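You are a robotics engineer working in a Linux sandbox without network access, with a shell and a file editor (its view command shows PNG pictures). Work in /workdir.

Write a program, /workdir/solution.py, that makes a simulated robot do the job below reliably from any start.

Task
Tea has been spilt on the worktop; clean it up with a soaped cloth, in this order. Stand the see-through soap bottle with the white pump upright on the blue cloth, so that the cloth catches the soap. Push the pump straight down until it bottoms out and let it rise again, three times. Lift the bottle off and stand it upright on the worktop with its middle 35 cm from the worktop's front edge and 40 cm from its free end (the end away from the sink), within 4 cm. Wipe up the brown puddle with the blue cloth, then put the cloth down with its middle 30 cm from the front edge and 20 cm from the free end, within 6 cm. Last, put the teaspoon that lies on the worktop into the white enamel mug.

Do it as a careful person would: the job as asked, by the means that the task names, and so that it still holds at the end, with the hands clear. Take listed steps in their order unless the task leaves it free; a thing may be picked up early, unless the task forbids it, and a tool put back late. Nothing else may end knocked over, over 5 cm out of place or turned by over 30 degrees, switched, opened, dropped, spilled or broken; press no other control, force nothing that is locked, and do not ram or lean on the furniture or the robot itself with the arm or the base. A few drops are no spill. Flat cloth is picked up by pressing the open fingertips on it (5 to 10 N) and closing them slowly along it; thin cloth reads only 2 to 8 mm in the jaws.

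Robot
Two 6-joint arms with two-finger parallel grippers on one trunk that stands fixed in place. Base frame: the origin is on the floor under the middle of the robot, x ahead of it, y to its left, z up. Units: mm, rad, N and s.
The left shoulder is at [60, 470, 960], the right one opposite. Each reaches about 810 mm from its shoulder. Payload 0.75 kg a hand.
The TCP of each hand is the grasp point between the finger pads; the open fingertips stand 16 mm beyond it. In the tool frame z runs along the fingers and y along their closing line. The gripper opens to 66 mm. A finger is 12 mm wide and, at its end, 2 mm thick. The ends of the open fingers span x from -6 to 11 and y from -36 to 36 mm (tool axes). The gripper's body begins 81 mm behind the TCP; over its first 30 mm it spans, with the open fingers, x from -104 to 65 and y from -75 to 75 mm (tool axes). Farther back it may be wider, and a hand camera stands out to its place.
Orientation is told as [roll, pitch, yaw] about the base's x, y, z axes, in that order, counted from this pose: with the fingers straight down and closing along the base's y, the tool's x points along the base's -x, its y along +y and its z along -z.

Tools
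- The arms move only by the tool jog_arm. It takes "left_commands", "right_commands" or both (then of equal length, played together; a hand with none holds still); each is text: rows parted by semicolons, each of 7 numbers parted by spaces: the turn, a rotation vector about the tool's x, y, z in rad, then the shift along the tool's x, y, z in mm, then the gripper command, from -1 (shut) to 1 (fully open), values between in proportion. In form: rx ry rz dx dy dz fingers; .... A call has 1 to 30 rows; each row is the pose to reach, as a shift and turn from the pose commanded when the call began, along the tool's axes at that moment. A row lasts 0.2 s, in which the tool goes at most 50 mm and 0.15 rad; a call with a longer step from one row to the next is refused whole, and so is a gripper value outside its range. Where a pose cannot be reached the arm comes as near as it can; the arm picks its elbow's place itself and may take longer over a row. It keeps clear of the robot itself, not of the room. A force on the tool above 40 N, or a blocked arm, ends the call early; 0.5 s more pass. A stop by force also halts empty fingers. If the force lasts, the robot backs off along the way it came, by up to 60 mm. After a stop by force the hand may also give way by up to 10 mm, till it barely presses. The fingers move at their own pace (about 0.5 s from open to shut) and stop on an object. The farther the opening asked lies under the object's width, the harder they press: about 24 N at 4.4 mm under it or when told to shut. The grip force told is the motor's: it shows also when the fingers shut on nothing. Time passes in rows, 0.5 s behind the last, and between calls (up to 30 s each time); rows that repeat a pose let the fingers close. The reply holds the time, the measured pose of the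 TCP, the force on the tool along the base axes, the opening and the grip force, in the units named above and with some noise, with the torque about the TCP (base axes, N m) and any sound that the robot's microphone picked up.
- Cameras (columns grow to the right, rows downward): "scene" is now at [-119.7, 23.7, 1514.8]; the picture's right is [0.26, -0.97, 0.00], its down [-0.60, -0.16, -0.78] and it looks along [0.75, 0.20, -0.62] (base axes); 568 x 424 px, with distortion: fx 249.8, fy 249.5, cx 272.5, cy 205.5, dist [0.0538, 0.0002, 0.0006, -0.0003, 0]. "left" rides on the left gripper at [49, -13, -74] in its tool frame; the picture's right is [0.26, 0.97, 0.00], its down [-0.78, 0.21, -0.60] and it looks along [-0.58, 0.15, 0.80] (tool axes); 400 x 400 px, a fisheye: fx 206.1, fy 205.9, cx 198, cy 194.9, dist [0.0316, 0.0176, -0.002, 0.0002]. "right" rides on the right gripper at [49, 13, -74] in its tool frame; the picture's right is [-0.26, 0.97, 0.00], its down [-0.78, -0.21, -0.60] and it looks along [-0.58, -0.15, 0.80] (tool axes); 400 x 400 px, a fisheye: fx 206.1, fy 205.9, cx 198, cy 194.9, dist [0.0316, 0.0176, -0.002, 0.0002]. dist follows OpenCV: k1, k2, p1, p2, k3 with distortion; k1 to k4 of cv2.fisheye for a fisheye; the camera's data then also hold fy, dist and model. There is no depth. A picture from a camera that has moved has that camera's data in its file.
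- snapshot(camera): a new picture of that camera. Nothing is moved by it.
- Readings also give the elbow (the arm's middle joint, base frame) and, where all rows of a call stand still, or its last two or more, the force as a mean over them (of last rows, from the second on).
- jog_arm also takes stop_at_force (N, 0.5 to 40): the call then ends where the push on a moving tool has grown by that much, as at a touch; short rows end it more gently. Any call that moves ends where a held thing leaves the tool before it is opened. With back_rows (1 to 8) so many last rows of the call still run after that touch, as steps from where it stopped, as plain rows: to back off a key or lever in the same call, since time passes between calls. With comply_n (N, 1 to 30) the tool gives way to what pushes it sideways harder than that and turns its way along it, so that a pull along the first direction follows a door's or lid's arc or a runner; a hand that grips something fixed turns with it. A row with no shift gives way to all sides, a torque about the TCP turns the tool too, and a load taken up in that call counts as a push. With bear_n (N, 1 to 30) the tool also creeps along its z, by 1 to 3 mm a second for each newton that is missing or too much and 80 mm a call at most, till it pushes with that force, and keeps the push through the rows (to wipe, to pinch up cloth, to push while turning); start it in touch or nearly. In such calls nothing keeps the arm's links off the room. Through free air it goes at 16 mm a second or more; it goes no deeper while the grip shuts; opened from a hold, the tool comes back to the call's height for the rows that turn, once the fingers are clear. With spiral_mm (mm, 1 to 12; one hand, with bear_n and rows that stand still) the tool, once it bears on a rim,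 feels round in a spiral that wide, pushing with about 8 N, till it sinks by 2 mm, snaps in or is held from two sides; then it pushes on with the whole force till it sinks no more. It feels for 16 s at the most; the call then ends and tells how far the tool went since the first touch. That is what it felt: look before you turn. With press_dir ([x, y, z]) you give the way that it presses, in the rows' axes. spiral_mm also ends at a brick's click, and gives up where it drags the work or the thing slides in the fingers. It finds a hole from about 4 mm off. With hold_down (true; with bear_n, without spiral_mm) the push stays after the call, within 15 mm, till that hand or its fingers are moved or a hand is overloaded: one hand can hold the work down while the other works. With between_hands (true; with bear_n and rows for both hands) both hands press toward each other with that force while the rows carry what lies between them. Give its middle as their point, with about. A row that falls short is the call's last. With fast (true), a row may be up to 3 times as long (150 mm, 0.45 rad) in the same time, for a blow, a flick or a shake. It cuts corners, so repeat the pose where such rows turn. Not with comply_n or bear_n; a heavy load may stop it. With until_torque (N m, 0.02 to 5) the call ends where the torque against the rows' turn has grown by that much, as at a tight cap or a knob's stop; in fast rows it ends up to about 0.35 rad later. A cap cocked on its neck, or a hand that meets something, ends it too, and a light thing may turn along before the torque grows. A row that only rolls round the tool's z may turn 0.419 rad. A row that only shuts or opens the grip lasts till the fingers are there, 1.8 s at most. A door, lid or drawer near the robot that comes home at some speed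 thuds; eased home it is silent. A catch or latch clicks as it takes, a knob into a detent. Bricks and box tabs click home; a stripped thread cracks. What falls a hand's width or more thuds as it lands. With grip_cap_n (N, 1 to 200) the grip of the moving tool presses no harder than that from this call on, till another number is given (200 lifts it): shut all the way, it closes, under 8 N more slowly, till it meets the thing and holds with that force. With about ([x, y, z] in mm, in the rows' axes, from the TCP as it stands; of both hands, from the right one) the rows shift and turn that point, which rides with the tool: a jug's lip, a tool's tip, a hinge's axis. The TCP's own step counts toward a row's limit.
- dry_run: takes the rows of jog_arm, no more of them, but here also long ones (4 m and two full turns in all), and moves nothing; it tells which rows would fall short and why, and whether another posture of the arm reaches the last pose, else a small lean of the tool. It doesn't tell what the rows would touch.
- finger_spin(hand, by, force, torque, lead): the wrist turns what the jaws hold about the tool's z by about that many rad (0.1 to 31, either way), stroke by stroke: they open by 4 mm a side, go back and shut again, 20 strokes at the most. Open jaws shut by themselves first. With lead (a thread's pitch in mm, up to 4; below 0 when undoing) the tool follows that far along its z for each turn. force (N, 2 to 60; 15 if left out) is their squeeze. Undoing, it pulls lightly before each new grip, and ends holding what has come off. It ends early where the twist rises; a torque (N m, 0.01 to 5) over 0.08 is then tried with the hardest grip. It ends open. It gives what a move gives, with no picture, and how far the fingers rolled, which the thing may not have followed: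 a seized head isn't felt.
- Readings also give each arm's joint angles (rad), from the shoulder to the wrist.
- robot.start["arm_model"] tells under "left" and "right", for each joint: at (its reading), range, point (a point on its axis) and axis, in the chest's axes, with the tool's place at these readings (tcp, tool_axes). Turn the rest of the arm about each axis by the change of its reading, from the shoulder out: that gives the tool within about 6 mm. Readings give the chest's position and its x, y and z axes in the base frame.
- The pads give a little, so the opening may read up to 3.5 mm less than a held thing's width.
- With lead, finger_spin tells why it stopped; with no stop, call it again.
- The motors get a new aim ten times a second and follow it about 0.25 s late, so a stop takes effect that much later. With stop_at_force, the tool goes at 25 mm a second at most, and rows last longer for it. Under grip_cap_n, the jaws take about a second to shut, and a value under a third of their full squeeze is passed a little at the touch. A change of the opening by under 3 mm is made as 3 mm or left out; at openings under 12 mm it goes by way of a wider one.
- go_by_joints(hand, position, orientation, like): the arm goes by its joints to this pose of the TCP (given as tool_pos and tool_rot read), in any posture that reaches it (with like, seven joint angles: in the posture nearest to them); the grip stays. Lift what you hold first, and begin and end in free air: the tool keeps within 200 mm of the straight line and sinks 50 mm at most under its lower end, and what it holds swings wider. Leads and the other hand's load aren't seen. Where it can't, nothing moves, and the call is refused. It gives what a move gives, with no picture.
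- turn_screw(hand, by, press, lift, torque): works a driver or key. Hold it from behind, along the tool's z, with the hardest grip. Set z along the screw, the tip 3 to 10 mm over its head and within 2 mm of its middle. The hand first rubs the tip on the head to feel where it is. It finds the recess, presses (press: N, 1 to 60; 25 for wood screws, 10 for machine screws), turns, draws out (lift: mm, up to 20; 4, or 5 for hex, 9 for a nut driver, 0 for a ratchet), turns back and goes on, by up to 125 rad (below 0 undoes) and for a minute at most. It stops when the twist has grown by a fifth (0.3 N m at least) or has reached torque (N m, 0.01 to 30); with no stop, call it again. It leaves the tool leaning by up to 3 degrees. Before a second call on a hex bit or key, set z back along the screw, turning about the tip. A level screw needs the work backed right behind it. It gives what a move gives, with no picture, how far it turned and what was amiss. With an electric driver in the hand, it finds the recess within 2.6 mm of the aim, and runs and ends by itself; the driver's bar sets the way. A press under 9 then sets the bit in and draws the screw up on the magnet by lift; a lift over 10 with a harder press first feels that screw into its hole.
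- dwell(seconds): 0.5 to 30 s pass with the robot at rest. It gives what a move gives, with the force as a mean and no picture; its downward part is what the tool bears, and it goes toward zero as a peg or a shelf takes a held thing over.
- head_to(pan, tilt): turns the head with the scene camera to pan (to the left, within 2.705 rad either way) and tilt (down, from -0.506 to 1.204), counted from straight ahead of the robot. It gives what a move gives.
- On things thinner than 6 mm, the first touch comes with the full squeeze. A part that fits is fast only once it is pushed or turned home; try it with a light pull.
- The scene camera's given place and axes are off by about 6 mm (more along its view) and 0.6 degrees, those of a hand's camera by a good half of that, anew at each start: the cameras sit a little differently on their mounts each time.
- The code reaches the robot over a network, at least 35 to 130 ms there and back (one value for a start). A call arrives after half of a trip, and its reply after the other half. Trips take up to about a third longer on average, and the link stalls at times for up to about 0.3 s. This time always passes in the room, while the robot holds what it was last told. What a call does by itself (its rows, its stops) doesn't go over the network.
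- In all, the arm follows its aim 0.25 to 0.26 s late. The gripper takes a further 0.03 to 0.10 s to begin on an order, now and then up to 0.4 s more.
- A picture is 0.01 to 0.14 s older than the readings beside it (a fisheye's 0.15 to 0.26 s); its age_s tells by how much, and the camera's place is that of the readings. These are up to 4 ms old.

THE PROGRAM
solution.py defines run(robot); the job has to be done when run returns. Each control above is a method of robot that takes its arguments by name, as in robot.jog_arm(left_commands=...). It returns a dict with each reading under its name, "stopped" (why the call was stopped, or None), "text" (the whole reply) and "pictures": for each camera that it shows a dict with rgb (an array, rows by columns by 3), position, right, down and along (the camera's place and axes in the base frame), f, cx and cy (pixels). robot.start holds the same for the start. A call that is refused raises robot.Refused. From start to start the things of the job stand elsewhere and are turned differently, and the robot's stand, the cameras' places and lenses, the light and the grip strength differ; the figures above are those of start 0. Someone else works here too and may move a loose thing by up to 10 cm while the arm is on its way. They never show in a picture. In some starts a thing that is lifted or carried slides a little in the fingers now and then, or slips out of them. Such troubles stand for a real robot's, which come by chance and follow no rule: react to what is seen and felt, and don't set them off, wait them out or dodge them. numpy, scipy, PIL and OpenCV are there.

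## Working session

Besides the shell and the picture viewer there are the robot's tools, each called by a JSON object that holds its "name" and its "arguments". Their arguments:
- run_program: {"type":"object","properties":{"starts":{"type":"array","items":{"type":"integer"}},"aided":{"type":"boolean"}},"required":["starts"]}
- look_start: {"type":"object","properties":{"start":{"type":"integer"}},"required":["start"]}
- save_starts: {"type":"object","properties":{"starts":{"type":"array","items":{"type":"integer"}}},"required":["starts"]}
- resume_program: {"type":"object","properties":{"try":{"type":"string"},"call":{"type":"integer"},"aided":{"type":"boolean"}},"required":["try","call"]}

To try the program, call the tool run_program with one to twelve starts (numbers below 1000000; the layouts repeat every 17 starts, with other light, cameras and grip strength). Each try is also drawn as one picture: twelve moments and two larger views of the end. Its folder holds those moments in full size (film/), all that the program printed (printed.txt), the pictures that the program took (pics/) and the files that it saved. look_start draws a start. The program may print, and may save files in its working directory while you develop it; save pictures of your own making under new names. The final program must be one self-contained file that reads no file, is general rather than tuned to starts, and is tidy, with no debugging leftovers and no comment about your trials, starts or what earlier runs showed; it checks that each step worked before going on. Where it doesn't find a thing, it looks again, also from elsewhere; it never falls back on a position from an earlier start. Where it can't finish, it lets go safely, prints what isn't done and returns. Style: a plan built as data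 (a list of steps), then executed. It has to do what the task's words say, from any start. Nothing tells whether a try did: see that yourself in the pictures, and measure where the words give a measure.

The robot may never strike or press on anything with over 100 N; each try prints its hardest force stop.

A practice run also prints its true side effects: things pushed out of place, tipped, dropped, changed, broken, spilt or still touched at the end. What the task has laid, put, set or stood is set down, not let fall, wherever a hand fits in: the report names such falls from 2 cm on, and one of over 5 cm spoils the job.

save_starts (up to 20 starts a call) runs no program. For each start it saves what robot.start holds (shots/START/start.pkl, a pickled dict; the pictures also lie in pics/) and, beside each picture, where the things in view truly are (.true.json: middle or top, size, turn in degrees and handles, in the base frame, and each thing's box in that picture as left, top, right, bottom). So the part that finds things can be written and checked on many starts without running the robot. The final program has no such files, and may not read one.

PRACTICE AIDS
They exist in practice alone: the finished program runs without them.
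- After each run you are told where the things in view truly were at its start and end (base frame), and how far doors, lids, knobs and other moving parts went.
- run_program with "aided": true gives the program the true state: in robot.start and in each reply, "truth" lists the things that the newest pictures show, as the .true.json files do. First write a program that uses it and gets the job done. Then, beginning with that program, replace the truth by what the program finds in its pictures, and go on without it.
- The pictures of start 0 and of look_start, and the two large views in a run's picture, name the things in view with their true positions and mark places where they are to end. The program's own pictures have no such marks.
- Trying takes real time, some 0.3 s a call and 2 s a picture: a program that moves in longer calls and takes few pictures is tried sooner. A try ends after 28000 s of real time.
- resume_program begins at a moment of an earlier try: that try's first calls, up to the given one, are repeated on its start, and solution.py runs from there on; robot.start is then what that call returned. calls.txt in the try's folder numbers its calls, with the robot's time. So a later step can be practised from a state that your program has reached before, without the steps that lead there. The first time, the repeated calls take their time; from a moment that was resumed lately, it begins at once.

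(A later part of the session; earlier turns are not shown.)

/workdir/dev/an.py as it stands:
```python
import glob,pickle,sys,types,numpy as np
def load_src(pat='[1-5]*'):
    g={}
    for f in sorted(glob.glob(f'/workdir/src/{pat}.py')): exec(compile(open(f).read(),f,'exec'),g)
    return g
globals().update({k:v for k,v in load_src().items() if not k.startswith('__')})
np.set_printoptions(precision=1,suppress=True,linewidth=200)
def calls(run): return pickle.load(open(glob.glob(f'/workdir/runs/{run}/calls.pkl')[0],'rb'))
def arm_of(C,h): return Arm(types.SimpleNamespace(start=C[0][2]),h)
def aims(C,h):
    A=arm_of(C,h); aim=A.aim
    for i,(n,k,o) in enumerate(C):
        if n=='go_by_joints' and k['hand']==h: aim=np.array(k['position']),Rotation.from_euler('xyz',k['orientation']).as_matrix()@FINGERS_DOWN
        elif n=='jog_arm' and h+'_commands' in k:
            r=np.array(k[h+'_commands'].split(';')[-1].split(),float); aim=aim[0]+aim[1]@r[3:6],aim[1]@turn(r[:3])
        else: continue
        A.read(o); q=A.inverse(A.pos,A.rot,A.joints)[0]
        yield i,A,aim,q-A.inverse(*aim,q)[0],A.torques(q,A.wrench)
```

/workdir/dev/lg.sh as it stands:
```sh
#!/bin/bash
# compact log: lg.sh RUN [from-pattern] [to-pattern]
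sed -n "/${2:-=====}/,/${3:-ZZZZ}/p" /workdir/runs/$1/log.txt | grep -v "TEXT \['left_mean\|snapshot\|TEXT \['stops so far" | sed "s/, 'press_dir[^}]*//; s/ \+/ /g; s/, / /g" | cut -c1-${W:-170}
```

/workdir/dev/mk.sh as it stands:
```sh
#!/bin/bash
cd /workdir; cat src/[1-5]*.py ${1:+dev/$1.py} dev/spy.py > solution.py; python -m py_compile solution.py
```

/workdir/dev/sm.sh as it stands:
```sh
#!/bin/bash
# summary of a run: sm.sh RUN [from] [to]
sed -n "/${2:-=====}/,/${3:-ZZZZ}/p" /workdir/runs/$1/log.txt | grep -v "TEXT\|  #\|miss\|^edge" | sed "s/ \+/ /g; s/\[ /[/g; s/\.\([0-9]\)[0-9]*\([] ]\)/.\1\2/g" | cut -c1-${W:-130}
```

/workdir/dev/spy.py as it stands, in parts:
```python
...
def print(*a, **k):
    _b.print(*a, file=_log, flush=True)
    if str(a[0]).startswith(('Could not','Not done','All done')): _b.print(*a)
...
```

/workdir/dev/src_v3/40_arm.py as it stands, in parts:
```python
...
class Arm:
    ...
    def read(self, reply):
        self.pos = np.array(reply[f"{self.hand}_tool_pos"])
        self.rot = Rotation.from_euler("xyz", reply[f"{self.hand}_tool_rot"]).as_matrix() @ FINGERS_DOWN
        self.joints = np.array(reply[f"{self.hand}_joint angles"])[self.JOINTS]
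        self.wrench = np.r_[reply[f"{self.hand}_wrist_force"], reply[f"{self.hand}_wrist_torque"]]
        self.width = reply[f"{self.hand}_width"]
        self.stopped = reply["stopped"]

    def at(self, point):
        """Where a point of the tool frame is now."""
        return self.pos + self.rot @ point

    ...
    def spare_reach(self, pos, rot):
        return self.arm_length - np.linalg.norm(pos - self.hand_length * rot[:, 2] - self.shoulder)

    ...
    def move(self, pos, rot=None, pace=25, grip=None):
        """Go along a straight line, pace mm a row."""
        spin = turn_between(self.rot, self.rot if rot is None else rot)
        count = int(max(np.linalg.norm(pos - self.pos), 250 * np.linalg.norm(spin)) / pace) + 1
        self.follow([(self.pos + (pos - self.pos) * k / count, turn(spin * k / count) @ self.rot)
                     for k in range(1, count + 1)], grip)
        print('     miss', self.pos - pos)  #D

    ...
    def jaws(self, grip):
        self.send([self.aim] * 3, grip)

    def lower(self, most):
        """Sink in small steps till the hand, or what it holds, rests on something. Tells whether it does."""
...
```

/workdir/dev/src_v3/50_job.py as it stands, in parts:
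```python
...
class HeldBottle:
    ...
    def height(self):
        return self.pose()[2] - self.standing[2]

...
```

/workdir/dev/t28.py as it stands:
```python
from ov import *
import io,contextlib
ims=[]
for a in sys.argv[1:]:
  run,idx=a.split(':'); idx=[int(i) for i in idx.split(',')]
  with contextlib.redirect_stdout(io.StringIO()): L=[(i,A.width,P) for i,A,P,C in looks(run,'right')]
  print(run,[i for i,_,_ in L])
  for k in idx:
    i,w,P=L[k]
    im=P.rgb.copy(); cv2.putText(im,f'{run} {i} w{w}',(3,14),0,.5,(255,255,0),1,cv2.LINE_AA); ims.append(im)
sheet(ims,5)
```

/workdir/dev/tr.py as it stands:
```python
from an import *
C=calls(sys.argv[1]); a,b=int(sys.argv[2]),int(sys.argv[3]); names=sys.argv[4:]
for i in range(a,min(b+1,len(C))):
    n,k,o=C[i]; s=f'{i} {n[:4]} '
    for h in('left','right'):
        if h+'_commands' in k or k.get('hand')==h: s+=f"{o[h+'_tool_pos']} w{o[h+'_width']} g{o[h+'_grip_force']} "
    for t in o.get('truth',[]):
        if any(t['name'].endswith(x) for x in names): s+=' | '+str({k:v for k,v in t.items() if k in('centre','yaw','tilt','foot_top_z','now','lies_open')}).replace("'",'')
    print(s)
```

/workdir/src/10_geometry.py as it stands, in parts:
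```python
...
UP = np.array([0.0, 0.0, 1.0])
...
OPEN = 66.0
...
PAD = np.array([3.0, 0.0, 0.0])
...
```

```bash
cd /workdir && cat > dev/ed.py <<'EOF'
def sub(f,a,b):
    f='/workdir/src/'+{1:'10_geometry',2:'20_outline',3:'30_scene',4:'40_arm',5:'50_job'}[f]+'.py'
    s=open(f).read(); assert s.count(a)==1,(f,a,s.count(a)); open(f,'w').write(s.replace(a,b))
EOF
cd dev && python - <<'EOF'
from ed import sub
sub(4,'''    def lower(self, most):
        """Sink in small steps till the hand, or what it holds, rests on something. Tells whether it does."""
        floor, slack = self.pos[2] - most, 2       # friction may swallow the first steps
''','''    def lower(self, most, slack=2):
        """Sink in small steps till the hand, or what it holds, rests on something. Tells whether it does.

        Friction may swallow as many first steps as slack.
        """
        floor = self.pos[2] - most
''')
sub(5,'''                arm.lower(self.height() + 15)
''','''                arm.lower(self.height() + 15, slack=5)
''')
sub(5,'''        for _ in range(3):
            if np.linalg.norm(collar[:3] - arm.at(PAD)) < 8:
                break
            arm.move(collar[:3] - arm.rot @ PAD, pace=8)
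''','''        for _ in range(4):
            way = collar[:3] - arm.at(PAD)
            if np.linalg.norm(way) < 8:
                break
            if abs(way @ arm.rot[:, 1]) > 6:        # a finger may be over the collar: go aside first
                way[2] = 1.5
            arm.move(arm.pos + way, pace=8)
''')
sub(5,'''    arm.jaws(30)
    arm.move(arm.pos - 55 * arm.rot[:, 2] + 25 * UP, grip=OPEN)
    arm.move(*look)
''','''    arm.jaws(20)
    arm.move(arm.pos - 30 * arm.rot[:, 2] + 40 * UP, pace=15)
    arm.move(*look, grip=OPEN)
''')
EOF
cd ..; dev/mk.sh; dev/sm.sh 018_start4 "===== put the spoon" | grep -v "^mug sc\|^bottle sc"; W=150 dev/lg.sh 018_start4 "===== put the spoon" "did not close" | grep -v "score\|miss" | tail -12
```

```text
===== put the spoon into the mug
spoon score 0.5 [359.0 -6.6 917. ] 282
leans [0. -0.] 104
camera [-0.4 4.3 2.9] 0.54
spoon score 0.8 [351.0 -6.6 917. ] 283
spoon score 0.6 [355.0 -11.6 917. ] 284
Could not put the spoon into the mug: the fingers did not close on the spoon's handle
spoon score 0.7 [373.0 -2.6 917. ] 293
leans [-0.0 -0. ] 103
spoon score 0.8 [366.0 0.3 917. ] 296
spoon score 0.6 [372.0 -4.6 917. ] 297
spoon score 0.6 [371.0 -206.6 917. ] 92
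leans [0.3 -0. ] 118
spoon score 0.8 [366.0 -209.6 917. ] 92
spoon score 0.5 [310.0 -270.6 917. ] 84
Could not put the spoon into the mug: the spoon is not where it was expected
spoon score 0.4 [303.0 -264.6 917. ] 83
leans [0.3 -0. ] 118
spoon score 0.6 [298.0 -266.6 917. ] 81
spoon score 0.6 [299.0 -260.6 917. ] 81
handle 0.9 ref 0.76
rim score 1.1 [527.0 -134.6 1002. ]
choice 20 [56, 56] 53 tip [-77.2 0. 34.8] w 5.2
handle 0.8 ref 0.76
rim score 1.0 [527.0 -132.6 1002. ]
MUG line 0.71
===== see that the bottle is still at its place
BOTTLE off [1.9 -4.2]
===== see that the cloth is still at its place
CLOTH off [-4.1 -4.8]
All done.
leans [ 0. -0.] 104
 #131 t247.2 R jog24 [344.3 -42.6 1042.8] F [-14.0 -21.9 -8.6] w 65.9 
camera [-0.49 4.31 2.95] 0.54
 #133 t252.0 R jog10 [347.6 -16.5 959.1] F [0.9 -0.6 4.6] w 65.9 
 #135 t255.0 R jog4 [360.7 -20.6 938.2] F [2.6 5.1 7.1] w 25.9 
 #136 t256.1 R jog2 [361.0 -20.1 935.8] F [2.8 4.0 6.5] w 25.9 
 #137 t257.1 R jog2 [360.9 -20.4 931.8] F [3.2 4.3 6.6] w 25.9 
 #138 t258.1 R jog2 [361.0 -20.1 928.4] F [3.5 4.2 5.8] w 25.9 
 #139 t259.1 R jog2 [361.0 -20.2 925.9] F [3.0 5.9 5.9] w 25.9 
 #140 t260.1 R jog2 [361.3 -20.3 925.2] F [8.6 13.6 13.9] w 26.3 
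 #141 t262.1 R jog6 [359.4 -20.5 925.2] F [5.2 9.4 10.2] w 0.0 
Could not put the spoon into the mug: the fingers did not close on the spoon's handle
```

```bash
cd /workdir && python dev/tr.py 018_start4 133 142 teaspoon | cut -c1-150 | grep -v snap;  python dev/tr.py 018_start4 148 158 teaspoon | cut -c1-150 | grep -v snap; cd dev; python t28.py 018_start4:0,1,2,3,4
```

```text
133 jog_ [347.6, -16.5, 959.1] w65.9 g0.1  | {centre: [357.0, -6.0, 917.0], yaw: -78.0, tilt: 0, foot_top_z: [910.0, 924.0]}
135 jog_ [360.7, -20.6, 938.2] w25.9 g0.0  | {centre: [357.0, -6.0, 917.0], yaw: -78.0, tilt: 0, foot_top_z: [910.0, 924.0]}
136 jog_ [361.0, -20.1, 935.8] w25.9 g0.0  | {centre: [357.0, -6.0, 917.0], yaw: -78.0, tilt: 0, foot_top_z: [910.0, 924.0]}
137 jog_ [360.9, -20.4, 931.8] w25.9 g0.1  | {centre: [357.0, -6.0, 917.0], yaw: -78.0, tilt: 0, foot_top_z: [910.0, 924.0]}
138 jog_ [361.0, -20.1, 928.4] w25.9 g0.0  | {centre: [357.0, -6.0, 917.0], yaw: -78.0, tilt: 0, foot_top_z: [910.0, 924.0]}
139 jog_ [361.0, -20.2, 925.9] w25.9 g0.0  | {centre: [357.0, -6.0, 917.0], yaw: -78.0, tilt: 0, foot_top_z: [910.0, 924.0]}
140 jog_ [361.3, -20.3, 925.2] w26.3 g1.2  | {centre: [357.0, -6.0, 917.0], yaw: -78.0, tilt: 0, foot_top_z: [910.0, 924.0]}
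141 jog_ [359.4, -20.5, 925.2] w0.0 g23.0  | {centre: [358.0, -5.0, 924.0], yaw: -69.0, tilt: 92, foot_top_z: [903.0, 944.0]}
142 jog_ [359.9, -20.4, 925.6] w65.9 g0.1  | {centre: [373.0, 0.0, 917.0], yaw: -65.0, tilt: 13, foot_top_z: [907.0, 928.0]}
148 jog_ [349.3, -46.3, 1034.5] w65.9 g0.0  | {centre: [373.0, 0.0, 917.0], yaw: -65.0, tilt: 13, foot_top_z: [907.0, 928.0]}
150 jog_ [372.7, -3.5, 962.2] w65.9 g0.0  | {centre: [373.0, 0.0, 917.0], yaw: -65.0, tilt: 13, foot_top_z: [907.0, 928.0]}
152 jog_ [377.7, -18.6, 933.7] w25.9 g0.1  | {centre: [373.0, 0.0, 917.0], yaw: -65.0, tilt: 13, foot_top_z: [907.0, 928.0]}
153 jog_ [378.7, -19.0, 932.6] w25.9 g0.1  | {centre: [373.0, 0.0, 917.0], yaw: -65.0, tilt: 13, foot_top_z: [907.0, 928.0]}
154 jog_ [378.2, -19.7, 929.4] w25.9 g0.1  | {centre: [373.0, 0.0, 917.0], yaw: -65.0, tilt: 13, foot_top_z: [907.0, 928.0]}
155 jog_ [378.2, -20.0, 926.2] w25.9 g0.1  | {centre: [373.0, 0.0, 917.0], yaw: -65.0, tilt: 13, foot_top_z: [907.0, 928.0]}
156 jog_ [377.9, -20.4, 925.3] w26.3 g0.2  | {centre: [373.0, 0.0, 917.0], yaw: -65.0, tilt: 13, foot_top_z: [907.0, 928.0]}
157 jog_ [377.9, -22.1, 929.3] w4.4 g26.4  | {centre: [371.0, -3.0, 920.0], yaw: -64.0, tilt: 23, foot_top_z: [907.0, 932.0]}
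018_start4 [132, 134, 149, 151, 158, 176, 178, 185, 187, 195, 199, 201, 210]
```

View /workdir/dev/z.png

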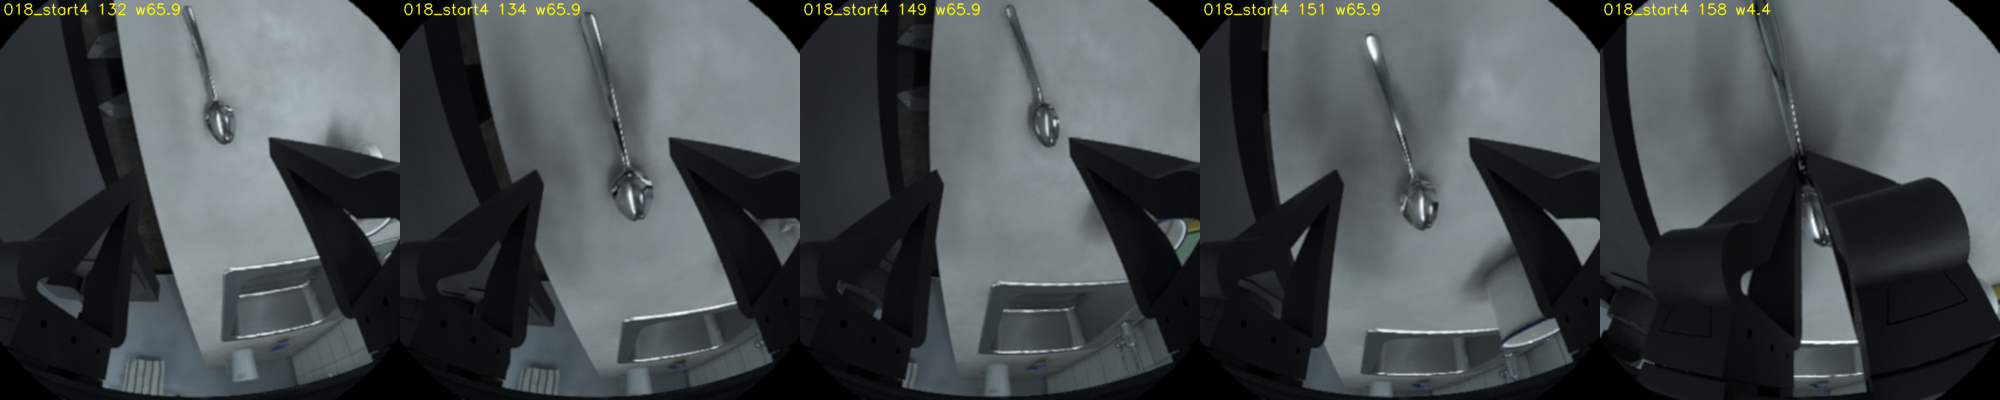

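{"name": "run_program", "arguments": {"starts": [19,20,22,23,26,27,29,31,33,17,24,30], "aided": true}}

```text
start 19: the program ran to its end; ended at 310 s after 161 calls; force stops 0; side effects: none; picture: runs/019_start19/film.png
truly, at the start (base frame, mm): soap pump bottle middle [450.0, 20.0, 991.0], turned 90.0 degrees; microfibre cloth middle [446.0, 241.0, 913.0], its own corners [[589.0, 115.0, 913.0], [575.0, 374.0, 913.0], [312.0, 363.0, 913.0], [327.0, 104.0, 914.0]], 100% lying open; soap pump middle [441.0, 20.0, 1104.0], slid to -0.0 (shut 0.0, open 13.0); left sink unit worktop top [588.0, 93.0, 910.0], turned -90.0 degrees; teaspoon middle [347.0, -149.0, 917.0], turned 4.0 degrees; enamel mug middle [549.0, -175.0, 950.0], turned -106.0 degrees
truly, at the end (base frame, mm): soap pump bottle middle [639.0, 68.0, 991.0], turned 113.0 degrees; microfibre cloth middle [585.0, 250.0, 924.0], its own corners [[552.0, 133.0, 913.0], [609.0, 305.0, 912.0], [507.0, 352.0, 919.0], [495.0, 186.0, 915.0]], 37% lying open; soap pump middle [631.0, 65.0, 1104.0], slid to -0.0 (shut 0.0, open 13.0); left sink unit worktop top [588.0, 93.0, 910.0], turned -90.0 degrees; teaspoon middle [566.0, -145.0, 969.0], turned -132.0 degrees; enamel mug middle [549.0, -175.0, 950.0], turned -106.0 degrees
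truly, parts that move: soap pump slides from 0 (shut) to 13 (open) mm: -0 at the start, -0 to 13 on the way, -0 at the end; glass cleaner trigger turns from 0 (shut) to 20 (open) degrees: -0 at the start, -0 to -0 on the way, -0 at the end; sink unit cupboard door turns from 0 (shut) to 94 (open) degrees: 0 at the start, 0 to 0 on the way, 0 at the end
All done.

start 20: the program ran to its end; ended at 311 s after 163 calls; force stops 0; side effects: none; picture: runs/019_start20/film.png
truly, at the start (base frame, mm): soap pump bottle middle [450.0, 120.0, 991.0], turned 90.0 degrees; microfibre cloth middle [446.0, 341.0, 913.0], its own corners [[589.0, 215.0, 913.0], [575.0, 474.0, 913.0], [312.0, 463.0, 913.0], [327.0, 204.0, 914.0]], 100% lying open; soap pump middle [441.0, 120.0, 1104.0], slid to -0.0 (shut 0.0, open 13.0); left sink unit worktop top [588.0, 193.0, 910.0], turned -90.0 degrees; teaspoon middle [387.0, -5.0, 917.0], turned -18.0 degrees; enamel mug middle [560.0, -33.0, 950.0], turned 133.0 degrees; soap pump collar middle [450.0, 120.0, 997.0], turned 90.0 degrees; tap spout middle [750.0, -480.0, 1182.0], turned to 0.0 degrees (shut 0.0, open 60.0)
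truly, at the end (base frame, mm): soap pump bottle middle [627.0, 168.0, 991.0], turned 129.0 degrees; microfibre cloth middle [577.0, 370.0, 923.0], its own corners [[505.0, 278.0, 913.0], [592.0, 446.0, 912.0], [482.0, 435.0, 918.0], [486.0, 297.0, 921.0]], 38% lying open; soap pump middle [620.0, 163.0, 1104.0], slid to -0.0 (shut 0.0, open 13.0); left sink unit worktop top [588.0, 193.0, 910.0], turned -90.0 degrees; teaspoon middle [582.0, -28.0, 969.0], turned -115.0 degrees; enamel mug middle [560.0, -33.0, 950.0], turned 133.0 degrees; tap spout middle [750.0, -480.0, 1182.0], turned to 0.0 degrees (shut 0.0, open 60.0)
truly, parts that move: soap pump slides from 0 (shut) to 13 (open) mm: -0 at the start, -0 to 13 on the way, -0 at the end; tap spout turns from 0 (shut) to 60 (open) degrees: 0 at the start, 0 to 0 on the way, 0 at the end; glass cleaner trigger turns from 0 (shut) to 20 (open) degrees: -0 at the start, -0 to -0 on the way, -0 at the end; sink unit cupboard door turns from 0 (shut) to 94 (open) degrees: 0 at the start, 0 to 0 on the way, 0 at the end
All done.

start 22: the program ran to its end; ended at 327 s after 171 calls; force stops 1, the hardest at 40 N; side effects: none; picture: runs/019_start22/film.png
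truly, at the start (base frame, mm): soap pump bottle middle [450.0, 20.0, 991.0], turned 90.0 degrees; microfibre cloth middle [446.0, 241.0, 913.0], its own corners [[589.0, 115.0, 913.0], [575.0, 374.0, 913.0], [312.0, 363.0, 913.0], [327.0, 104.0, 914.0]], 100% lying open; soap pump middle [441.0, 20.0, 1104.0], slid to -0.0 (shut 0.0, open 13.0); left sink unit worktop top [588.0, 93.0, 910.0], turned -90.0 degrees; teaspoon middle [320.0, -161.0, 917.0], turned 59.0 degrees; enamel mug middle [559.0, -152.0, 950.0], turned 162.0 degrees
truly, at the end (base frame, mm): soap pump bottle middle [635.0, 71.0, 991.0], turned 114.0 degrees; microfibre cloth middle [579.0, 256.0, 923.0], its own corners [[503.0, 163.0, 913.0], [592.0, 344.0, 913.0], [491.0, 339.0, 913.0], [512.0, 163.0, 920.0]], 38% lying open; soap pump middle [627.0, 67.0, 1104.0], slid to -0.0 (shut 0.0, open 13.0); left sink unit worktop top [588.0, 93.0, 910.0], turned -90.0 degrees; teaspoon middle [589.0, -148.0, 968.0], turned -134.0 degrees; enamel mug middle [559.0, -152.0, 950.0], turned 162.0 degrees
truly, parts that move: soap pump slides from 0 (shut) to 13 (open) mm: -0 at the start, -0 to 13 on the way, -0 at the end; glass cleaner trigger turns from 0 (shut) to 20 (open) degrees: -0 at the start, -0 to -0 on the way, -0 at the end; sink unit cupboard door turns from 0 (shut) to 94 (open) degrees: 0 at the start, 0 to 0 on the way, 0 at the end
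Could not put the spoon into the mug: the spoon is not where it was expected
All done.

start 23: the program ran to its end; ended at 319 s after 161 calls; force stops 0; side effects: none; picture: runs/019_start23/film.png
truly, at the start (base frame, mm): soap pump bottle middle [450.0, 20.0, 991.0], turned 90.0 degrees; microfibre cloth middle [446.0, 241.0, 913.0], its own corners [[589.0, 115.0, 913.0], [575.0, 374.0, 913.0], [312.0, 363.0, 913.0], [327.0, 104.0, 914.0]], 100% lying open; soap pump middle [441.0, 20.0, 1104.0], slid to -0.0 (shut 0.0, open 13.0); left sink unit worktop top [588.0, 93.0, 910.0], turned -90.0 degrees; teaspoon middle [355.0, -175.0, 917.0], turned 94.0 degrees; enamel mug middle [549.0, -107.0, 950.0], turned -164.0 degrees
truly, at the end (base frame, mm): soap pump bottle middle [627.0, 66.0, 991.0], turned 113.0 degrees; microfibre cloth middle [572.0, 255.0, 924.0], its own corners [[596.0, 135.0, 913.0], [596.0, 345.0, 913.0], [501.0, 366.0, 913.0], [477.0, 186.0, 916.0]], 42% lying open; soap pump middle [619.0, 63.0, 1104.0], slid to -0.0 (shut 0.0, open 13.0); left sink unit worktop top [588.0, 93.0, 910.0], turned -90.0 degrees; teaspoon middle [576.0, -88.0, 969.0], turned -122.0 degrees; enamel mug middle [549.0, -107.0, 950.0], turned -164.0 degrees
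truly, parts that move: soap pump slides from 0 (shut) to 13 (open) mm: -0 at the start, -0 to 13 on the way, -0 at the end; glass cleaner trigger turns from 0 (shut) to 20 (open) degrees: -0 at the start, -0 to -0 on the way, -0 at the end; sink unit cupboard door turns from 0 (shut) to 94 (open) degrees: 0 at the start, 0 to 0 on the way, 0 at the end
All done.

start 26: the program ran to its end; ended at 306 s after 161 calls; force stops 0; side effects: none; picture: runs/019_start26/film.png
truly, at the start (base frame, mm): soap pump bottle middle [450.0, 20.0, 991.0], turned 90.0 degrees; microfibre cloth middle [446.0, 241.0, 913.0], its own corners [[589.0, 115.0, 913.0], [575.0, 374.0, 913.0], [312.0, 363.0, 913.0], [327.0, 104.0, 914.0]], 100% lying open; soap pump middle [441.0, 20.0, 1104.0], slid to -0.0 (shut 0.0, open 13.0); left sink unit worktop top [588.0, 93.0, 910.0], turned -90.0 degrees; teaspoon middle [333.0, -97.0, 917.0], turned -87.0 degrees; enamel mug middle [552.0, -159.0, 950.0], turned 178.0 degrees
truly, at the end (base frame, mm): soap pump bottle middle [623.0, 68.0, 991.0], turned 110.0 degrees; microfibre cloth middle [575.0, 261.0, 922.0], its own corners [[617.0, 125.0, 913.0], [610.0, 342.0, 912.0], [479.0, 356.0, 913.0], [486.0, 179.0, 915.0]], 46% lying open; soap pump middle [614.0, 65.0, 1104.0], slid to -0.0 (shut 0.0, open 13.0); left sink unit worktop top [588.0, 93.0, 910.0], turned -90.0 degrees; teaspoon middle [565.0, -162.0, 973.0], turned -123.0 degrees; enamel mug middle [534.0, -183.0, 950.0], turned 177.0 degrees
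truly, parts that move: soap pump slides from 0 (shut) to 13 (open) mm: -0 at the start, -0 to 13 on the way, -0 at the end; glass cleaner trigger turns from 0 (shut) to 20 (open) degrees: -0 at the start, -0 to -0 on the way, -0 at the end; sink unit cupboard door turns from 0 (shut) to 94 (open) degrees: 0 at the start, 0 to 0 on the way, 0 at the end
All done.

start 27: the program ran to its end; ended at 308 s after 160 calls; force stops 0; side effects: none; picture: runs/019_start27/film.png
truly, at the start (base frame, mm): soap pump bottle middle [450.0, 20.0, 991.0], turned 90.0 degrees; microfibre cloth middle [446.0, 241.0, 913.0], its own corners [[589.0, 115.0, 913.0], [575.0, 374.0, 913.0], [312.0, 363.0, 913.0], [327.0, 104.0, 914.0]], 100% lying open; soap pump middle [441.0, 20.0, 1104.0], slid to -0.0 (shut 0.0, open 13.0); left sink unit worktop top [588.0, 93.0, 910.0], turned -90.0 degrees; teaspoon middle [377.0, -199.0, 917.0], turned -54.0 degrees; enamel mug middle [538.0, -123.0, 950.0], turned -173.0 degrees
truly, at the end (base frame, mm): soap pump bottle middle [618.0, 60.0, 991.0], turned 112.0 degrees; microfibre cloth middle [572.0, 251.0, 924.0], its own corners [[559.0, 129.0, 913.0], [614.0, 330.0, 912.0], [481.0, 346.0, 913.0], [502.0, 162.0, 919.0]], 41% lying open; soap pump middle [610.0, 56.0, 1104.0], slid to -0.0 (shut 0.0, open 13.0); left sink unit worktop top [588.0, 93.0, 910.0], turned -90.0 degrees; teaspoon middle [571.0, -110.0, 969.0], turned -132.0 degrees; enamel mug middle [538.0, -123.0, 950.0], turned -173.0 degrees
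truly, parts that move: soap pump slides from 0 (shut) to 13 (open) mm: -0 at the start, -0 to 13 on the way, -0 at the end; glass cleaner trigger turns from 0 (shut) to 20 (open) degrees: -0 at the start, -0 to -0 on the way, -0 at the end; sink unit cupboard door turns from 0 (shut) to 94 (open) degrees: 0 at the start, 0 to 0 on the way, 0 at the end
All done.

start 29: the program ran to its end; ended at 415 s after 195 calls; force stops 0; side effects: none; picture: runs/019_start29/film.png
truly, at the start (base frame, mm): soap pump bottle middle [450.0, 20.0, 991.0], turned 90.0 degrees; microfibre cloth middle [446.0, 241.0, 913.0], its own corners [[589.0, 115.0, 913.0], [575.0, 374.0, 913.0], [312.0, 363.0, 913.0], [327.0, 104.0, 914.0]], 100% lying open; soap pump middle [441.0, 20.0, 1104.0], slid to -0.0 (shut 0.0, open 13.0); left sink unit worktop top [588.0, 93.0, 910.0], turned -90.0 degrees; teaspoon middle [332.0, -166.0, 917.0], turned -74.0 degrees; enamel mug middle [461.0, -108.0, 950.0], turned -90.0 degrees
truly, at the end (base frame, mm): soap pump bottle middle [621.0, 65.0, 991.0], turned 108.0 degrees; microfibre cloth middle [572.0, 273.0, 924.0], its own corners [[626.0, 135.0, 913.0], [620.0, 367.0, 913.0], [457.0, 302.0, 924.0], [519.0, 212.0, 914.0]], 38% lying open; soap pump middle [613.0, 62.0, 1104.0], slid to -0.0 (shut 0.0, open 13.0); left sink unit worktop top [588.0, 93.0, 910.0], turned -90.0 degrees; teaspoon middle [404.0, -206.0, 917.0], turned -62.0 degrees; enamel mug middle [461.0, -108.0, 950.0], turned -90.0 degrees
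truly, parts that move: soap pump slides from 0 (shut) to 13 (open) mm: -0 at the start, -0 to 13 on the way, -0 at the end; glass cleaner trigger turns from 0 (shut) to 20 (open) degrees: -0 at the start, -0 to -0 on the way, -0 at the end; sink unit cupboard door turns from 0 (shut) to 94 (open) degrees: 0 at the start, 0 to 0 on the way, 0 at the end
Could not put the spoon into the mug: the spoon is not in view
Could not put the spoon into the mug: the spoon is not where it was expected
Could not put the spoon into the mug: the spoon is not where it was expected
Could not put the spoon into the mug: the spoon is not where it was expected
Could not put the spoon into the mug: the spoon is not where it was expected
Could not put the spoon into the mug: the spoon is not where it was expected
Not done: put the spoon into the mug; see that the bottle is still at its place; see that the cloth is still at its place

start 31: the program ran to its end; ended at 314 s after 167 calls; force stops 0; side effects: none; picture: runs/019_start31/film.png
truly, at the start (base frame, mm): soap pump bottle middle [500.0, 70.0, 991.0], turned 90.0 degrees; microfibre cloth middle [496.0, 291.0, 913.0], its own corners [[639.0, 165.0, 913.0], [625.0, 424.0, 913.0], [362.0, 413.0, 913.0], [377.0, 154.0, 914.0]], 100% lying open; soap pump middle [491.0, 70.0, 1104.0], slid to -0.0 (shut 0.0, open 13.0); left sink unit worktop top [638.0, 143.0, 910.0], turned -90.0 degrees; teaspoon middle [396.0, -146.0, 917.0], turned 136.0 degrees; enamel mug middle [600.0, -119.0, 950.0], turned -98.0 degrees
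truly, at the end (base frame, mm): soap pump bottle middle [672.0, 118.0, 991.0], turned 114.0 degrees; microfibre cloth middle [515.0, 326.0, 918.0], its own corners [[652.0, 281.0, 916.0], [654.0, 386.0, 931.0], [408.0, 457.0, 913.0], [408.0, 199.0, 914.0]], 78% lying open; soap pump middle [664.0, 114.0, 1104.0], slid to -0.0 (shut 0.0, open 13.0); left sink unit worktop top [638.0, 143.0, 910.0], turned -90.0 degrees; teaspoon middle [396.0, -146.0, 917.0], turned 136.0 degrees; enamel mug middle [600.0, -119.0, 950.0], turned -98.0 degrees; soap pump collar middle [672.0, 118.0, 997.0], turned 114.0 degrees; sponge middle [748.0, -130.0, 926.0]
truly, parts that move: soap pump slides from 0 (shut) to 13 (open) mm: -0 at the start, -0 to 13 on the way, -0 at the end; glass cleaner trigger turns from 0 (shut) to 20 (open) degrees: -0 at the start, -0 to -0 on the way, -0 at the end; sink unit cupboard door turns from 0 (shut) to 94 (open) degrees: 0 at the start, 0 to 0 on the way, 0 at the end
Could not put the cloth down at its place: the left arm did not get where it was sent
Could not put the cloth down at its place: the left arm did not get where it was sent
Could not put the cloth down at its place: the left arm did not get where it was sent
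Could not put the cloth down at its place: the left arm did not get where it was sent
Could not put the cloth down at its place: the left arm did not get where it was sent
Could not put the cloth down at its place: the left arm did not get where it was sent
Not done: put the cloth down at its place; put the spoon into the mug; see that the bottle is still at its place; see that the cloth is still at its place

start 33: the program ran to its end; ended at 308 s after 161 calls; force stops 0; side effects: none; picture: runs/019_start33/film.png
truly, at the start (base frame, mm): soap pump bottle middle [450.0, 70.0, 991.0], turned 90.0 degrees; microfibre cloth middle [446.0, 291.0, 913.0], its own corners [[589.0, 165.0, 913.0], [575.0, 424.0, 913.0], [312.0, 413.0, 913.0], [327.0, 154.0, 914.0]], 100% lying open; soap pump middle [441.0, 70.0, 1104.0], slid to -0.0 (shut 0.0, open 13.0); left sink unit worktop top [588.0, 143.0, 910.0], turned -90.0 degrees; teaspoon middle [384.0, -62.0, 917.0], turned -67.0 degrees; enamel mug middle [532.0, -75.0, 950.0], turned -60.0 degrees; soap pump collar middle [450.0, 70.0, 997.0], turned 90.0 degrees
truly, at the end (base frame, mm): soap pump bottle middle [623.0, 113.0, 991.0], turned 113.0 degrees; microfibre cloth middle [575.0, 309.0, 922.0], its own corners [[507.0, 212.0, 913.0], [600.0, 390.0, 912.0], [495.0, 408.0, 913.0], [486.0, 235.0, 914.0]], 41% lying open; soap pump middle [615.0, 109.0, 1104.0], slid to -0.0 (shut 0.0, open 13.0); left sink unit worktop top [588.0, 143.0, 910.0], turned -90.0 degrees; teaspoon middle [533.0, -38.0, 972.0], turned -118.0 degrees; enamel mug middle [532.0, -75.0, 950.0], turned -61.0 degrees
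truly, parts that move: soap pump slides from 0 (shut) to 13 (open) mm: -0 at the start, -0 to 13 on the way, -0 at the end; glass cleaner trigger turns from 0 (shut) to 20 (open) degrees: -0 at the start, -0 to -0 on the way, -0 at the end; sink unit cupboard door turns from 0 (shut) to 94 (open) degrees: 0 at the start, 0 to 0 on the way, 0 at the end
All done.

start 17: the program ran to its end; ended at 312 s after 163 calls; force stops 0; side effects: none; picture: runs/019_start17/film.png
truly, at the start (base frame, mm): soap pump bottle middle [450.0, 20.0, 991.0], turned 90.0 degrees; microfibre cloth middle [446.0, 241.0, 913.0], its own corners [[589.0, 115.0, 913.0], [575.0, 374.0, 913.0], [312.0, 363.0, 913.0], [327.0, 104.0, 914.0]], 100% lying open; soap pump middle [441.0, 20.0, 1104.0], slid to -0.0 (shut 0.0, open 13.0); left sink unit worktop top [588.0, 93.0, 910.0], turned -90.0 degrees; teaspoon middle [398.0, -171.0, 917.0], turned 123.0 degrees; enamel mug middle [631.0, -70.0, 950.0], turned 7.0 degrees
truly, at the end (base frame, mm): soap pump bottle middle [641.0, 68.0, 991.0], turned 114.0 degrees; microfibre cloth middle [588.0, 255.0, 922.0], its own corners [[538.0, 148.0, 915.0], [591.0, 343.0, 913.0], [487.0, 340.0, 913.0], [509.0, 174.0, 914.0]], 44% lying open; soap pump middle [633.0, 64.0, 1104.0], slid to -0.0 (shut 0.0, open 13.0); left sink unit worktop top [588.0, 93.0, 910.0], turned -90.0 degrees; teaspoon middle [627.0, -48.0, 972.0], turned -103.0 degrees; enamel mug middle [631.0, -70.0, 950.0], turned 7.0 degrees
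truly, parts that move: soap pump slides from 0 (shut) to 13 (open) mm: -0 at the start, -0 to 13 on the way, -0 at the end; glass cleaner trigger turns from 0 (shut) to 20 (open) degrees: -0 at the start, -0 to -0 on the way, -0 at the end; sink unit cupboard door turns from 0 (shut) to 94 (open) degrees: 0 at the start, 0 to 0 on the way, 0 at the end; tap spout turns from 0 (shut) to 60 (open) degrees: 0 at the start, 0 to 0 on the way, 0 at the end
All done.

start 24: the program ran to its end; ended at 364 s after 190 calls; force stops 0; side effects: none; picture: runs/019_start24/film.png
truly, at the start (base frame, mm): soap pump bottle middle [450.0, 70.0, 991.0], turned 90.0 degrees; microfibre cloth middle [446.0, 291.0, 913.0], its own corners [[589.0, 165.0, 913.0], [575.0, 424.0, 913.0], [312.0, 413.0, 913.0], [327.0, 154.0, 914.0]], 100% lying open; soap pump middle [441.0, 70.0, 1104.0], slid to -0.0 (shut 0.0, open 13.0); left sink unit worktop top [588.0, 143.0, 910.0], turned -90.0 degrees; teaspoon middle [392.0, -94.0, 917.0], turned -102.0 degrees; enamel mug middle [543.0, -72.0, 950.0], turned 39.0 degrees; soap pump collar middle [450.0, 70.0, 997.0], turned 90.0 degrees
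truly, at the end (base frame, mm): soap pump bottle middle [627.0, 111.0, 991.0], turned 113.0 degrees; microfibre cloth middle [586.0, 305.0, 925.0], its own corners [[544.0, 196.0, 913.0], [596.0, 388.0, 912.0], [494.0, 395.0, 913.0], [535.0, 205.0, 917.0]], 37% lying open; soap pump middle [619.0, 108.0, 1104.0], slid to -0.0 (shut 0.0, open 13.0); left sink unit worktop top [588.0, 143.0, 910.0], turned -90.0 degrees; teaspoon middle [540.0, -61.0, 970.0], turned -125.0 degrees; enamel mug middle [543.0, -72.0, 950.0], turned 39.0 degrees
truly, parts that move: soap pump slides from 0 (shut) to 13 (open) mm: -0 at the start, -0 to 13 on the way, -0 at the end; glass cleaner trigger turns from 0 (shut) to 20 (open) degrees: -0 at the start, -0 to -0 on the way, -0 at the end; sink unit cupboard door turns from 0 (shut) to 94 (open) degrees: 0 at the start, 0 to 0 on the way, 0 at the end
All done.

start 30: the program ran to its end; ended at 336 s after 172 calls; force stops 0; side effects: none; picture: runs/019_start30/film.png
truly, at the start (base frame, mm): soap pump bottle middle [450.0, 20.0, 991.0], turned 90.0 degrees; microfibre cloth middle [446.0, 241.0, 913.0], its own corners [[589.0, 115.0, 913.0], [575.0, 374.0, 913.0], [312.0, 363.0, 913.0], [327.0, 104.0, 914.0]], 100% lying open; soap pump middle [441.0, 20.0, 1104.0], slid to -0.0 (shut 0.0, open 13.0); left sink unit worktop top [588.0, 93.0, 910.0], turned -90.0 degrees; teaspoon middle [342.0, -4.0, 917.0], turned -72.0 degrees; enamel mug middle [558.0, -120.0, 950.0], turned 44.0 degrees
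truly, at the end (base frame, mm): soap pump bottle middle [627.0, 53.0, 991.0], turned 111.0 degrees; microfibre cloth middle [579.0, 247.0, 924.0], its own corners [[573.0, 134.0, 913.0], [598.0, 337.0, 913.0], [494.0, 346.0, 913.0], [498.0, 161.0, 917.0]], 38% lying open; soap pump middle [619.0, 50.0, 1104.0], slid to -0.0 (shut 0.0, open 13.0); left sink unit worktop top [588.0, 93.0, 910.0], turned -90.0 degrees; teaspoon middle [552.0, -113.0, 968.0], turned -123.0 degrees; enamel mug middle [558.0, -119.0, 950.0], turned 43.0 degrees
truly, parts that move: soap pump slides from 0 (shut) to 13 (open) mm: -0 at the start, -0 to 13 on the way, -0 at the end; glass cleaner trigger turns from 0 (shut) to 20 (open) degrees: -0 at the start, -0 to -0 on the way, -0 at the end; sink unit cupboard door turns from 0 (shut) to 94 (open) degrees: 0 at the start, 0 to 0 on the way, 0 at the end
Could not put the spoon into the mug: the spoon is not where it was expected
All done.
```

```bash
cd /workdir && W=150 dev/lg.sh 019_start31 "===== wipe" "Could not" | cut -c1-150; W=150 dev/lg.sh 019_start31 "Could not" | sed -n 2,22p; grep "  #.*limit" runs/019_start22/log.txt | cut -c1-130
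```

```text
===== wipe up the puddle
TEA left 784 hidden 0.7582089552238805
 #109 t203.6 L jog17 [484.5 299.4 1018.7] F [-0.2 -2.2 6.0] w 66.0 
 miss [-1.84 -2.84 4.3 ]
blue 0.7509467587435955 0.0 131.69786314366922
 #111 t206.0 L jog8 [488.3 303.7 942.9] F [-1.6 -3.2 5.5] w 66.0 
 miss [1.96 1.46 0.5 ]
 #112 t209.0 L jog12 [491.6 302.6 929.1] F [-4.0 2.8 9.3] w 65.8 {'bear_n': 7} 
 #113 t213.7 L jog14 [493.1 300.4 928.8] F [-4.7 1.6 12.7] w 6.4 {'bear_n': 7} 
 #114 t215.2 L jog4 [493.1 300.5 928.7] F [-5.4 1.3 10.0] w 6.4 {'bear_n': 7} 
 #115 t216.9 L jog5 [494.9 302.3 938.5] F [2.8 -1.8 -5.1] w 4.6 
 miss [ 1.8 1.8 -10.2]
 #116 t219.9 L jog12 [662.0 291.1 954.2] F [-17.8 3.9 0.0] w 4.6 
 miss [-2.49 -3.16 -1.8 ]
 #117 t221.4 L jog4 [661.9 291.9 940.9] F [2.6 -0.6 5.5] w 4.6 
 miss [-0.1 0.8 1.7]
 #118 t223.3 L jog6 [663.4 291.6 935.8] F [1.5 0.4 9.9] w 4.6 {'bear_n': 7} 
 #119 t228.2 L jog21 [671.8 299.0 933.0] F [19.0 -3.2 11.7] w 4.6 {'bear_n': 7} 
 #120 t233.0 L jog21 [664.5 317.8 933.1] F [17.9 -1.8 11.8] w 4.6 {'bear_n': 7} 
 #121 t238.0 L jog21 [663.8 270.9 932.4] F [18.1 -6.7 12.6] w 4.6 {'bear_n': 7} 
 #122 t239.8 L jog6 [662.2 266.1 942.6] F [2.2 0.1 -10.0] w 4.6 
 miss [-1.6 -4.8 -9.8]
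 #123 t243.3 L jog13 [487.2 347.7 955.4] F [13.6 -4.2 -3.1] w 4.6 
 miss [ 0.53 5.31 -0.29]
TEA left 0 hidden 0.0
===== put the cloth down at its place
 #125 t244.4 L jog13 [487.0 348.4 955.5] F [10.4 -0.6 -5.3] w 4.6 
 TEXT ["left hand out of reach approached as far as the arm can: row 1 (row 1: the arm can't take that pose from this posture; short by 22.0 mm and 0.
Could not put the cloth down at its place: the left arm did not get where it was sent
 #126 t245.4 L jog4 [487.0 348.5 959.2] F [11.5 -0.8 -5.8] w 4.6 
 TEXT ["left hand out of reach approached as far as the arm can: row 1 (row 1: the arm can't take that pose from this posture; short by 30.0 mm and 0.
 miss [0. 0.1 8.7]
 #127 t247.1 L jog2 [486.7 348.5 959.2] F [13.0 -3.5 -3.0] w 4.6 
 #128 t247.9 L jog2 [486.6 348.5 959.2] F [12.6 -3.7 -3.4] w 4.6 
 TEXT ["left hand out of reach approached as far as the arm can: row 1 (row 1: the arm can't take that pose from this posture; short by 4.0 mm and 0.0
 #129 t249.4 L jog2 [486.2 348.1 958.6] F [12.0 -4.5 -2.1] w 4.6 
 #130 t251.1 L jog3 [485.6 348.3 958.1] F [9.4 -2.4 -1.8] w 66.0 
 #131 t254.8 L jog13 [273.1 391.8 1080.8] F [6.8 -0.4 -6.9] w 66.0 
 #132 t256.3 L jog9 [183.3 415.0 1104.9] F [4.0 -3.5 -5.2] w 66.0 
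 TEXT ["left hand out of reach approached as far as the arm can: row 3 (row 3: the arm can't take that pose from this posture; short by 40.0 mm and 0.
 #133 t257.2 L jog7 [181.2 415.7 1104.3] F [2.8 -2.7 -6.1] w 66.0 
 TEXT ["left hand out of reach approached as far as the arm can: row 1 (row 1: the arm can't take that pose from this posture; short by 22.0 mm and 0.
CLOTH off [-123.71 5.19]
 #136 t262.9 L jog21 [549.4 316.1 948.3] F [-13.2 3.6 0.8] w 66.0 
Could not put the cloth down at its place: the left arm did not get where it was sent
 #137 t265.2 L jog8 [559.8 303.3 970.0] F [15.1 -5.3 -2.4] w 66.0 
 #138 t267.3 L jog7 [569.8 291.8 976.9] F [15.1 -5.0 -2.5] w 66.0 
 #139 t269.4 L jog7 [580.1 280.3 984.6] F [18.1 -6.9 -1.5] w 66.0 
CLOTH off [-110.81 -3.14]
 #142 t272.0 L jog8 [558.1 308.9 937.1] F [18.4 -5.9 -1.2] w 66.0 
  #66 t110.8 L jog6 [479.2, 272.1, 1125.9] F [-4.4, 2.3, 2.1] w 0.7 {'bear_n': 21, 'press_dir': [0.2704673132624585, -0.0024388386
```

View /workdir/runs/019_start31/film.png

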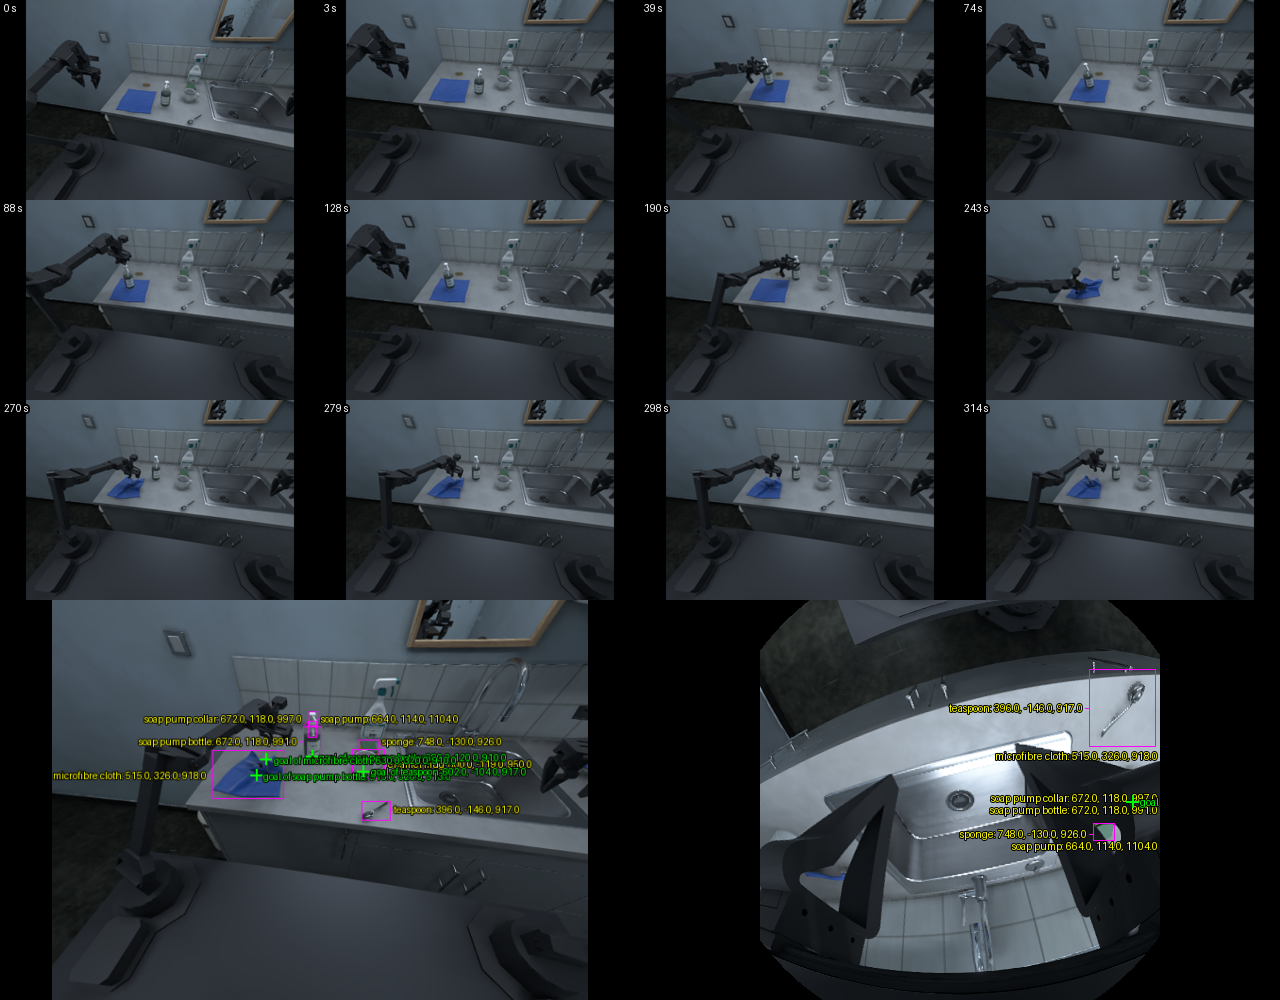

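```bash
cd /workdir/dev && cat > t45.py <<'EOF'
from an import *
np.set_printoptions(precision=2)
C=calls(sys.argv[1]); h=sys.argv[2]; A=arm_of(C,h)
print(A.limits.T, A.arm_length, A.hand_length, A.zero)
for i in range(int(sys.argv[3]),int(sys.argv[4])):
    n,k,o=C[i]
    if h+'_commands' in k:
        A.read(o); print(i,np.array(o[h+'_joint angles']),o[h+'_elbow'],round(A.spare_reach(A.pos,A.rot)),'lean',round(np.degrees(np.arccos(-A.rot[2,2]))),[l[:400] for l in o['text'].split('\n') if 'out of reach' in l][:i in (125,132)])
EOF
python t45.py 019_start31 left 115 138; grep -h "^corner" ../runs/01[389]*/log.txt | sed 's/ \+/ /g; s/\.[0-9]*//g' | sort | uniq | awk '{print $2,$3,"tea",$7,$8,$9,$11}' | tr '\n' ';'
```

```text
[[-3.05 -1.82  0.03 -3.05 -1.83 -3.05]
 [ 3.05  1.22  3.11  3.05  2.2   3.05]] 605.8443805501686 199.70325485579855 [ 0.   -0.34  1.58 -0.    1.9   0.  ]
115 [ 0.42  0.07  0.    2.19 -1.51  0.12  1.61] [134.2, 437.0, 1254.9] 276 lean 51 []
116 [ 0.3   0.5   0.    1.46 -0.08  0.3   0.1 ] [248.1, 413.1, 1195.0] 117 lean 51 []
117 [ 0.29  0.52  0.    1.48 -0.09  0.27  0.1 ] [252.0, 412.0, 1191.0] 120 lean 51 []
118 [ 0.29  0.53  0.    1.49 -0.1   0.23  0.12] [254.0, 411.0, 1188.8] 122 lean 51 []
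119 [ 0.28  0.55  0.    1.48 -0.08  0.19  0.09] [259.0, 414.0, 1186.0] 121 lean 53 []
120 [ 0.24  0.51  0.    1.55  0.07  0.16 -0.08] [252.0, 422.1, 1193.0] 133 lean 53 []
121 [ 0.34  0.55  0.    1.48 -0.31  0.2   0.35] [256.0, 401.1, 1185.0] 120 lean 53 []
122 [ 0.34  0.54  0.    1.46 -0.24  0.24  0.29] [252.0, 401.2, 1188.0] 117 lean 53 []
123 [ 0.28 -0.03  0.    2.26 -0.7   0.01  0.71] [108.0, 456.1, 1262.1] 296 lean 52 []
125 [ 0.28 -0.04  0.    2.26 -0.7   0.01  0.72] [106.9, 456.1, 1262.0] 296 lean 52 ["left hand out of reach, approached as far as the arm can: row 1 (row 1: the arm can't take that pose from this posture; short by 22.0 mm and 0.017 rad)"]
126 [ 0.28 -0.04  0.    2.26 -0.71  0.01  0.73] [104.9, 456.9, 1262.0] 295 lean 52 []
127 [ 0.28 -0.04  0.    2.26 -0.72  0.01  0.74] [104.9, 456.9, 1262.0] 296 lean 52 []
128 [ 0.28 -0.04  0.    2.26 -0.72  0.01  0.74] [104.9, 456.9, 1262.0] 296 lean 52 []
129 [ 0.28 -0.04  0.    2.27 -0.72  0.01  0.74] [104.0, 456.9, 1261.9] 297 lean 52 []
130 [ 0.28 -0.04  0.    2.27 -0.72  0.01  0.74] [104.0, 456.9, 1261.9] 297 lean 52 []
131 [ 0.38 -0.96  0.    2.4  -0.03  0.92  0.09] [-137.9, 547.9, 1180.0] 332 lean 46 []
132 [ 0.87 -1.19  0.    2.3  -0.3   1.43  0.5 ] [-104.8, 667.0, 1126.0] 305 lean 39 ["left hand out of reach, approached as far as the arm can: row 3 (row 3: the arm can't take that pose from this posture; short by 40.0 mm and 0.052 rad)"]
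133 [ 0.93 -1.2   0.    2.3  -0.34  1.45  0.55] [-93.0, 677.1, 1124.9] 305 lean 39 []
136 [ 0.32  0.27  0.    1.67 -0.05  0.7   0.1 ] [192.0, 426.9, 1232.8] 157 lean 29 []
137 [ 0.33  0.29  0.    1.57 -0.04  0.78  0.11] [194.9, 423.1, 1230.0] 137 lean 29 []
[260 475 tea [643 239 910 757;[264 470 tea [655 240 910 757;[266 503 tea [655 272 910 765;[266 503 tea [655 272 910 858;[268 482 tea [671 245 910 940;[269 415 tea [650 178 910 748;[270 517 tea [656 278 910 756;[272 481 tea [662 244 910 854;[273 485 tea [676 248 910 838;[273 485 tea [676 249 910 971;[273 550 tea [664 315 910 791;[276 466 tea [673 234 910 779;[276 466 tea [673 235 910 880;[277 424 tea [671 191 910 795;[277 452 tea [661 221 910 844;[277 452 tea [662 221 910 738;[277 485 tea [676 243 910 817;[278 487 tea [676 248 910 832;[278 522 tea [672 283 910 799;[280 471 tea [673 236 910 823;[281 465 tea [667 233 910 706;[281 467 tea [677 232 910 770;[281 467 tea [677 232 910 871;[282 465 tea [674 228 910 813;[283 467 tea [675 224 910 799;[287 482 tea [687 247 910 817;[295 573 tea [694 329 910 887;[330 529 tea [725 289 910 785;
```

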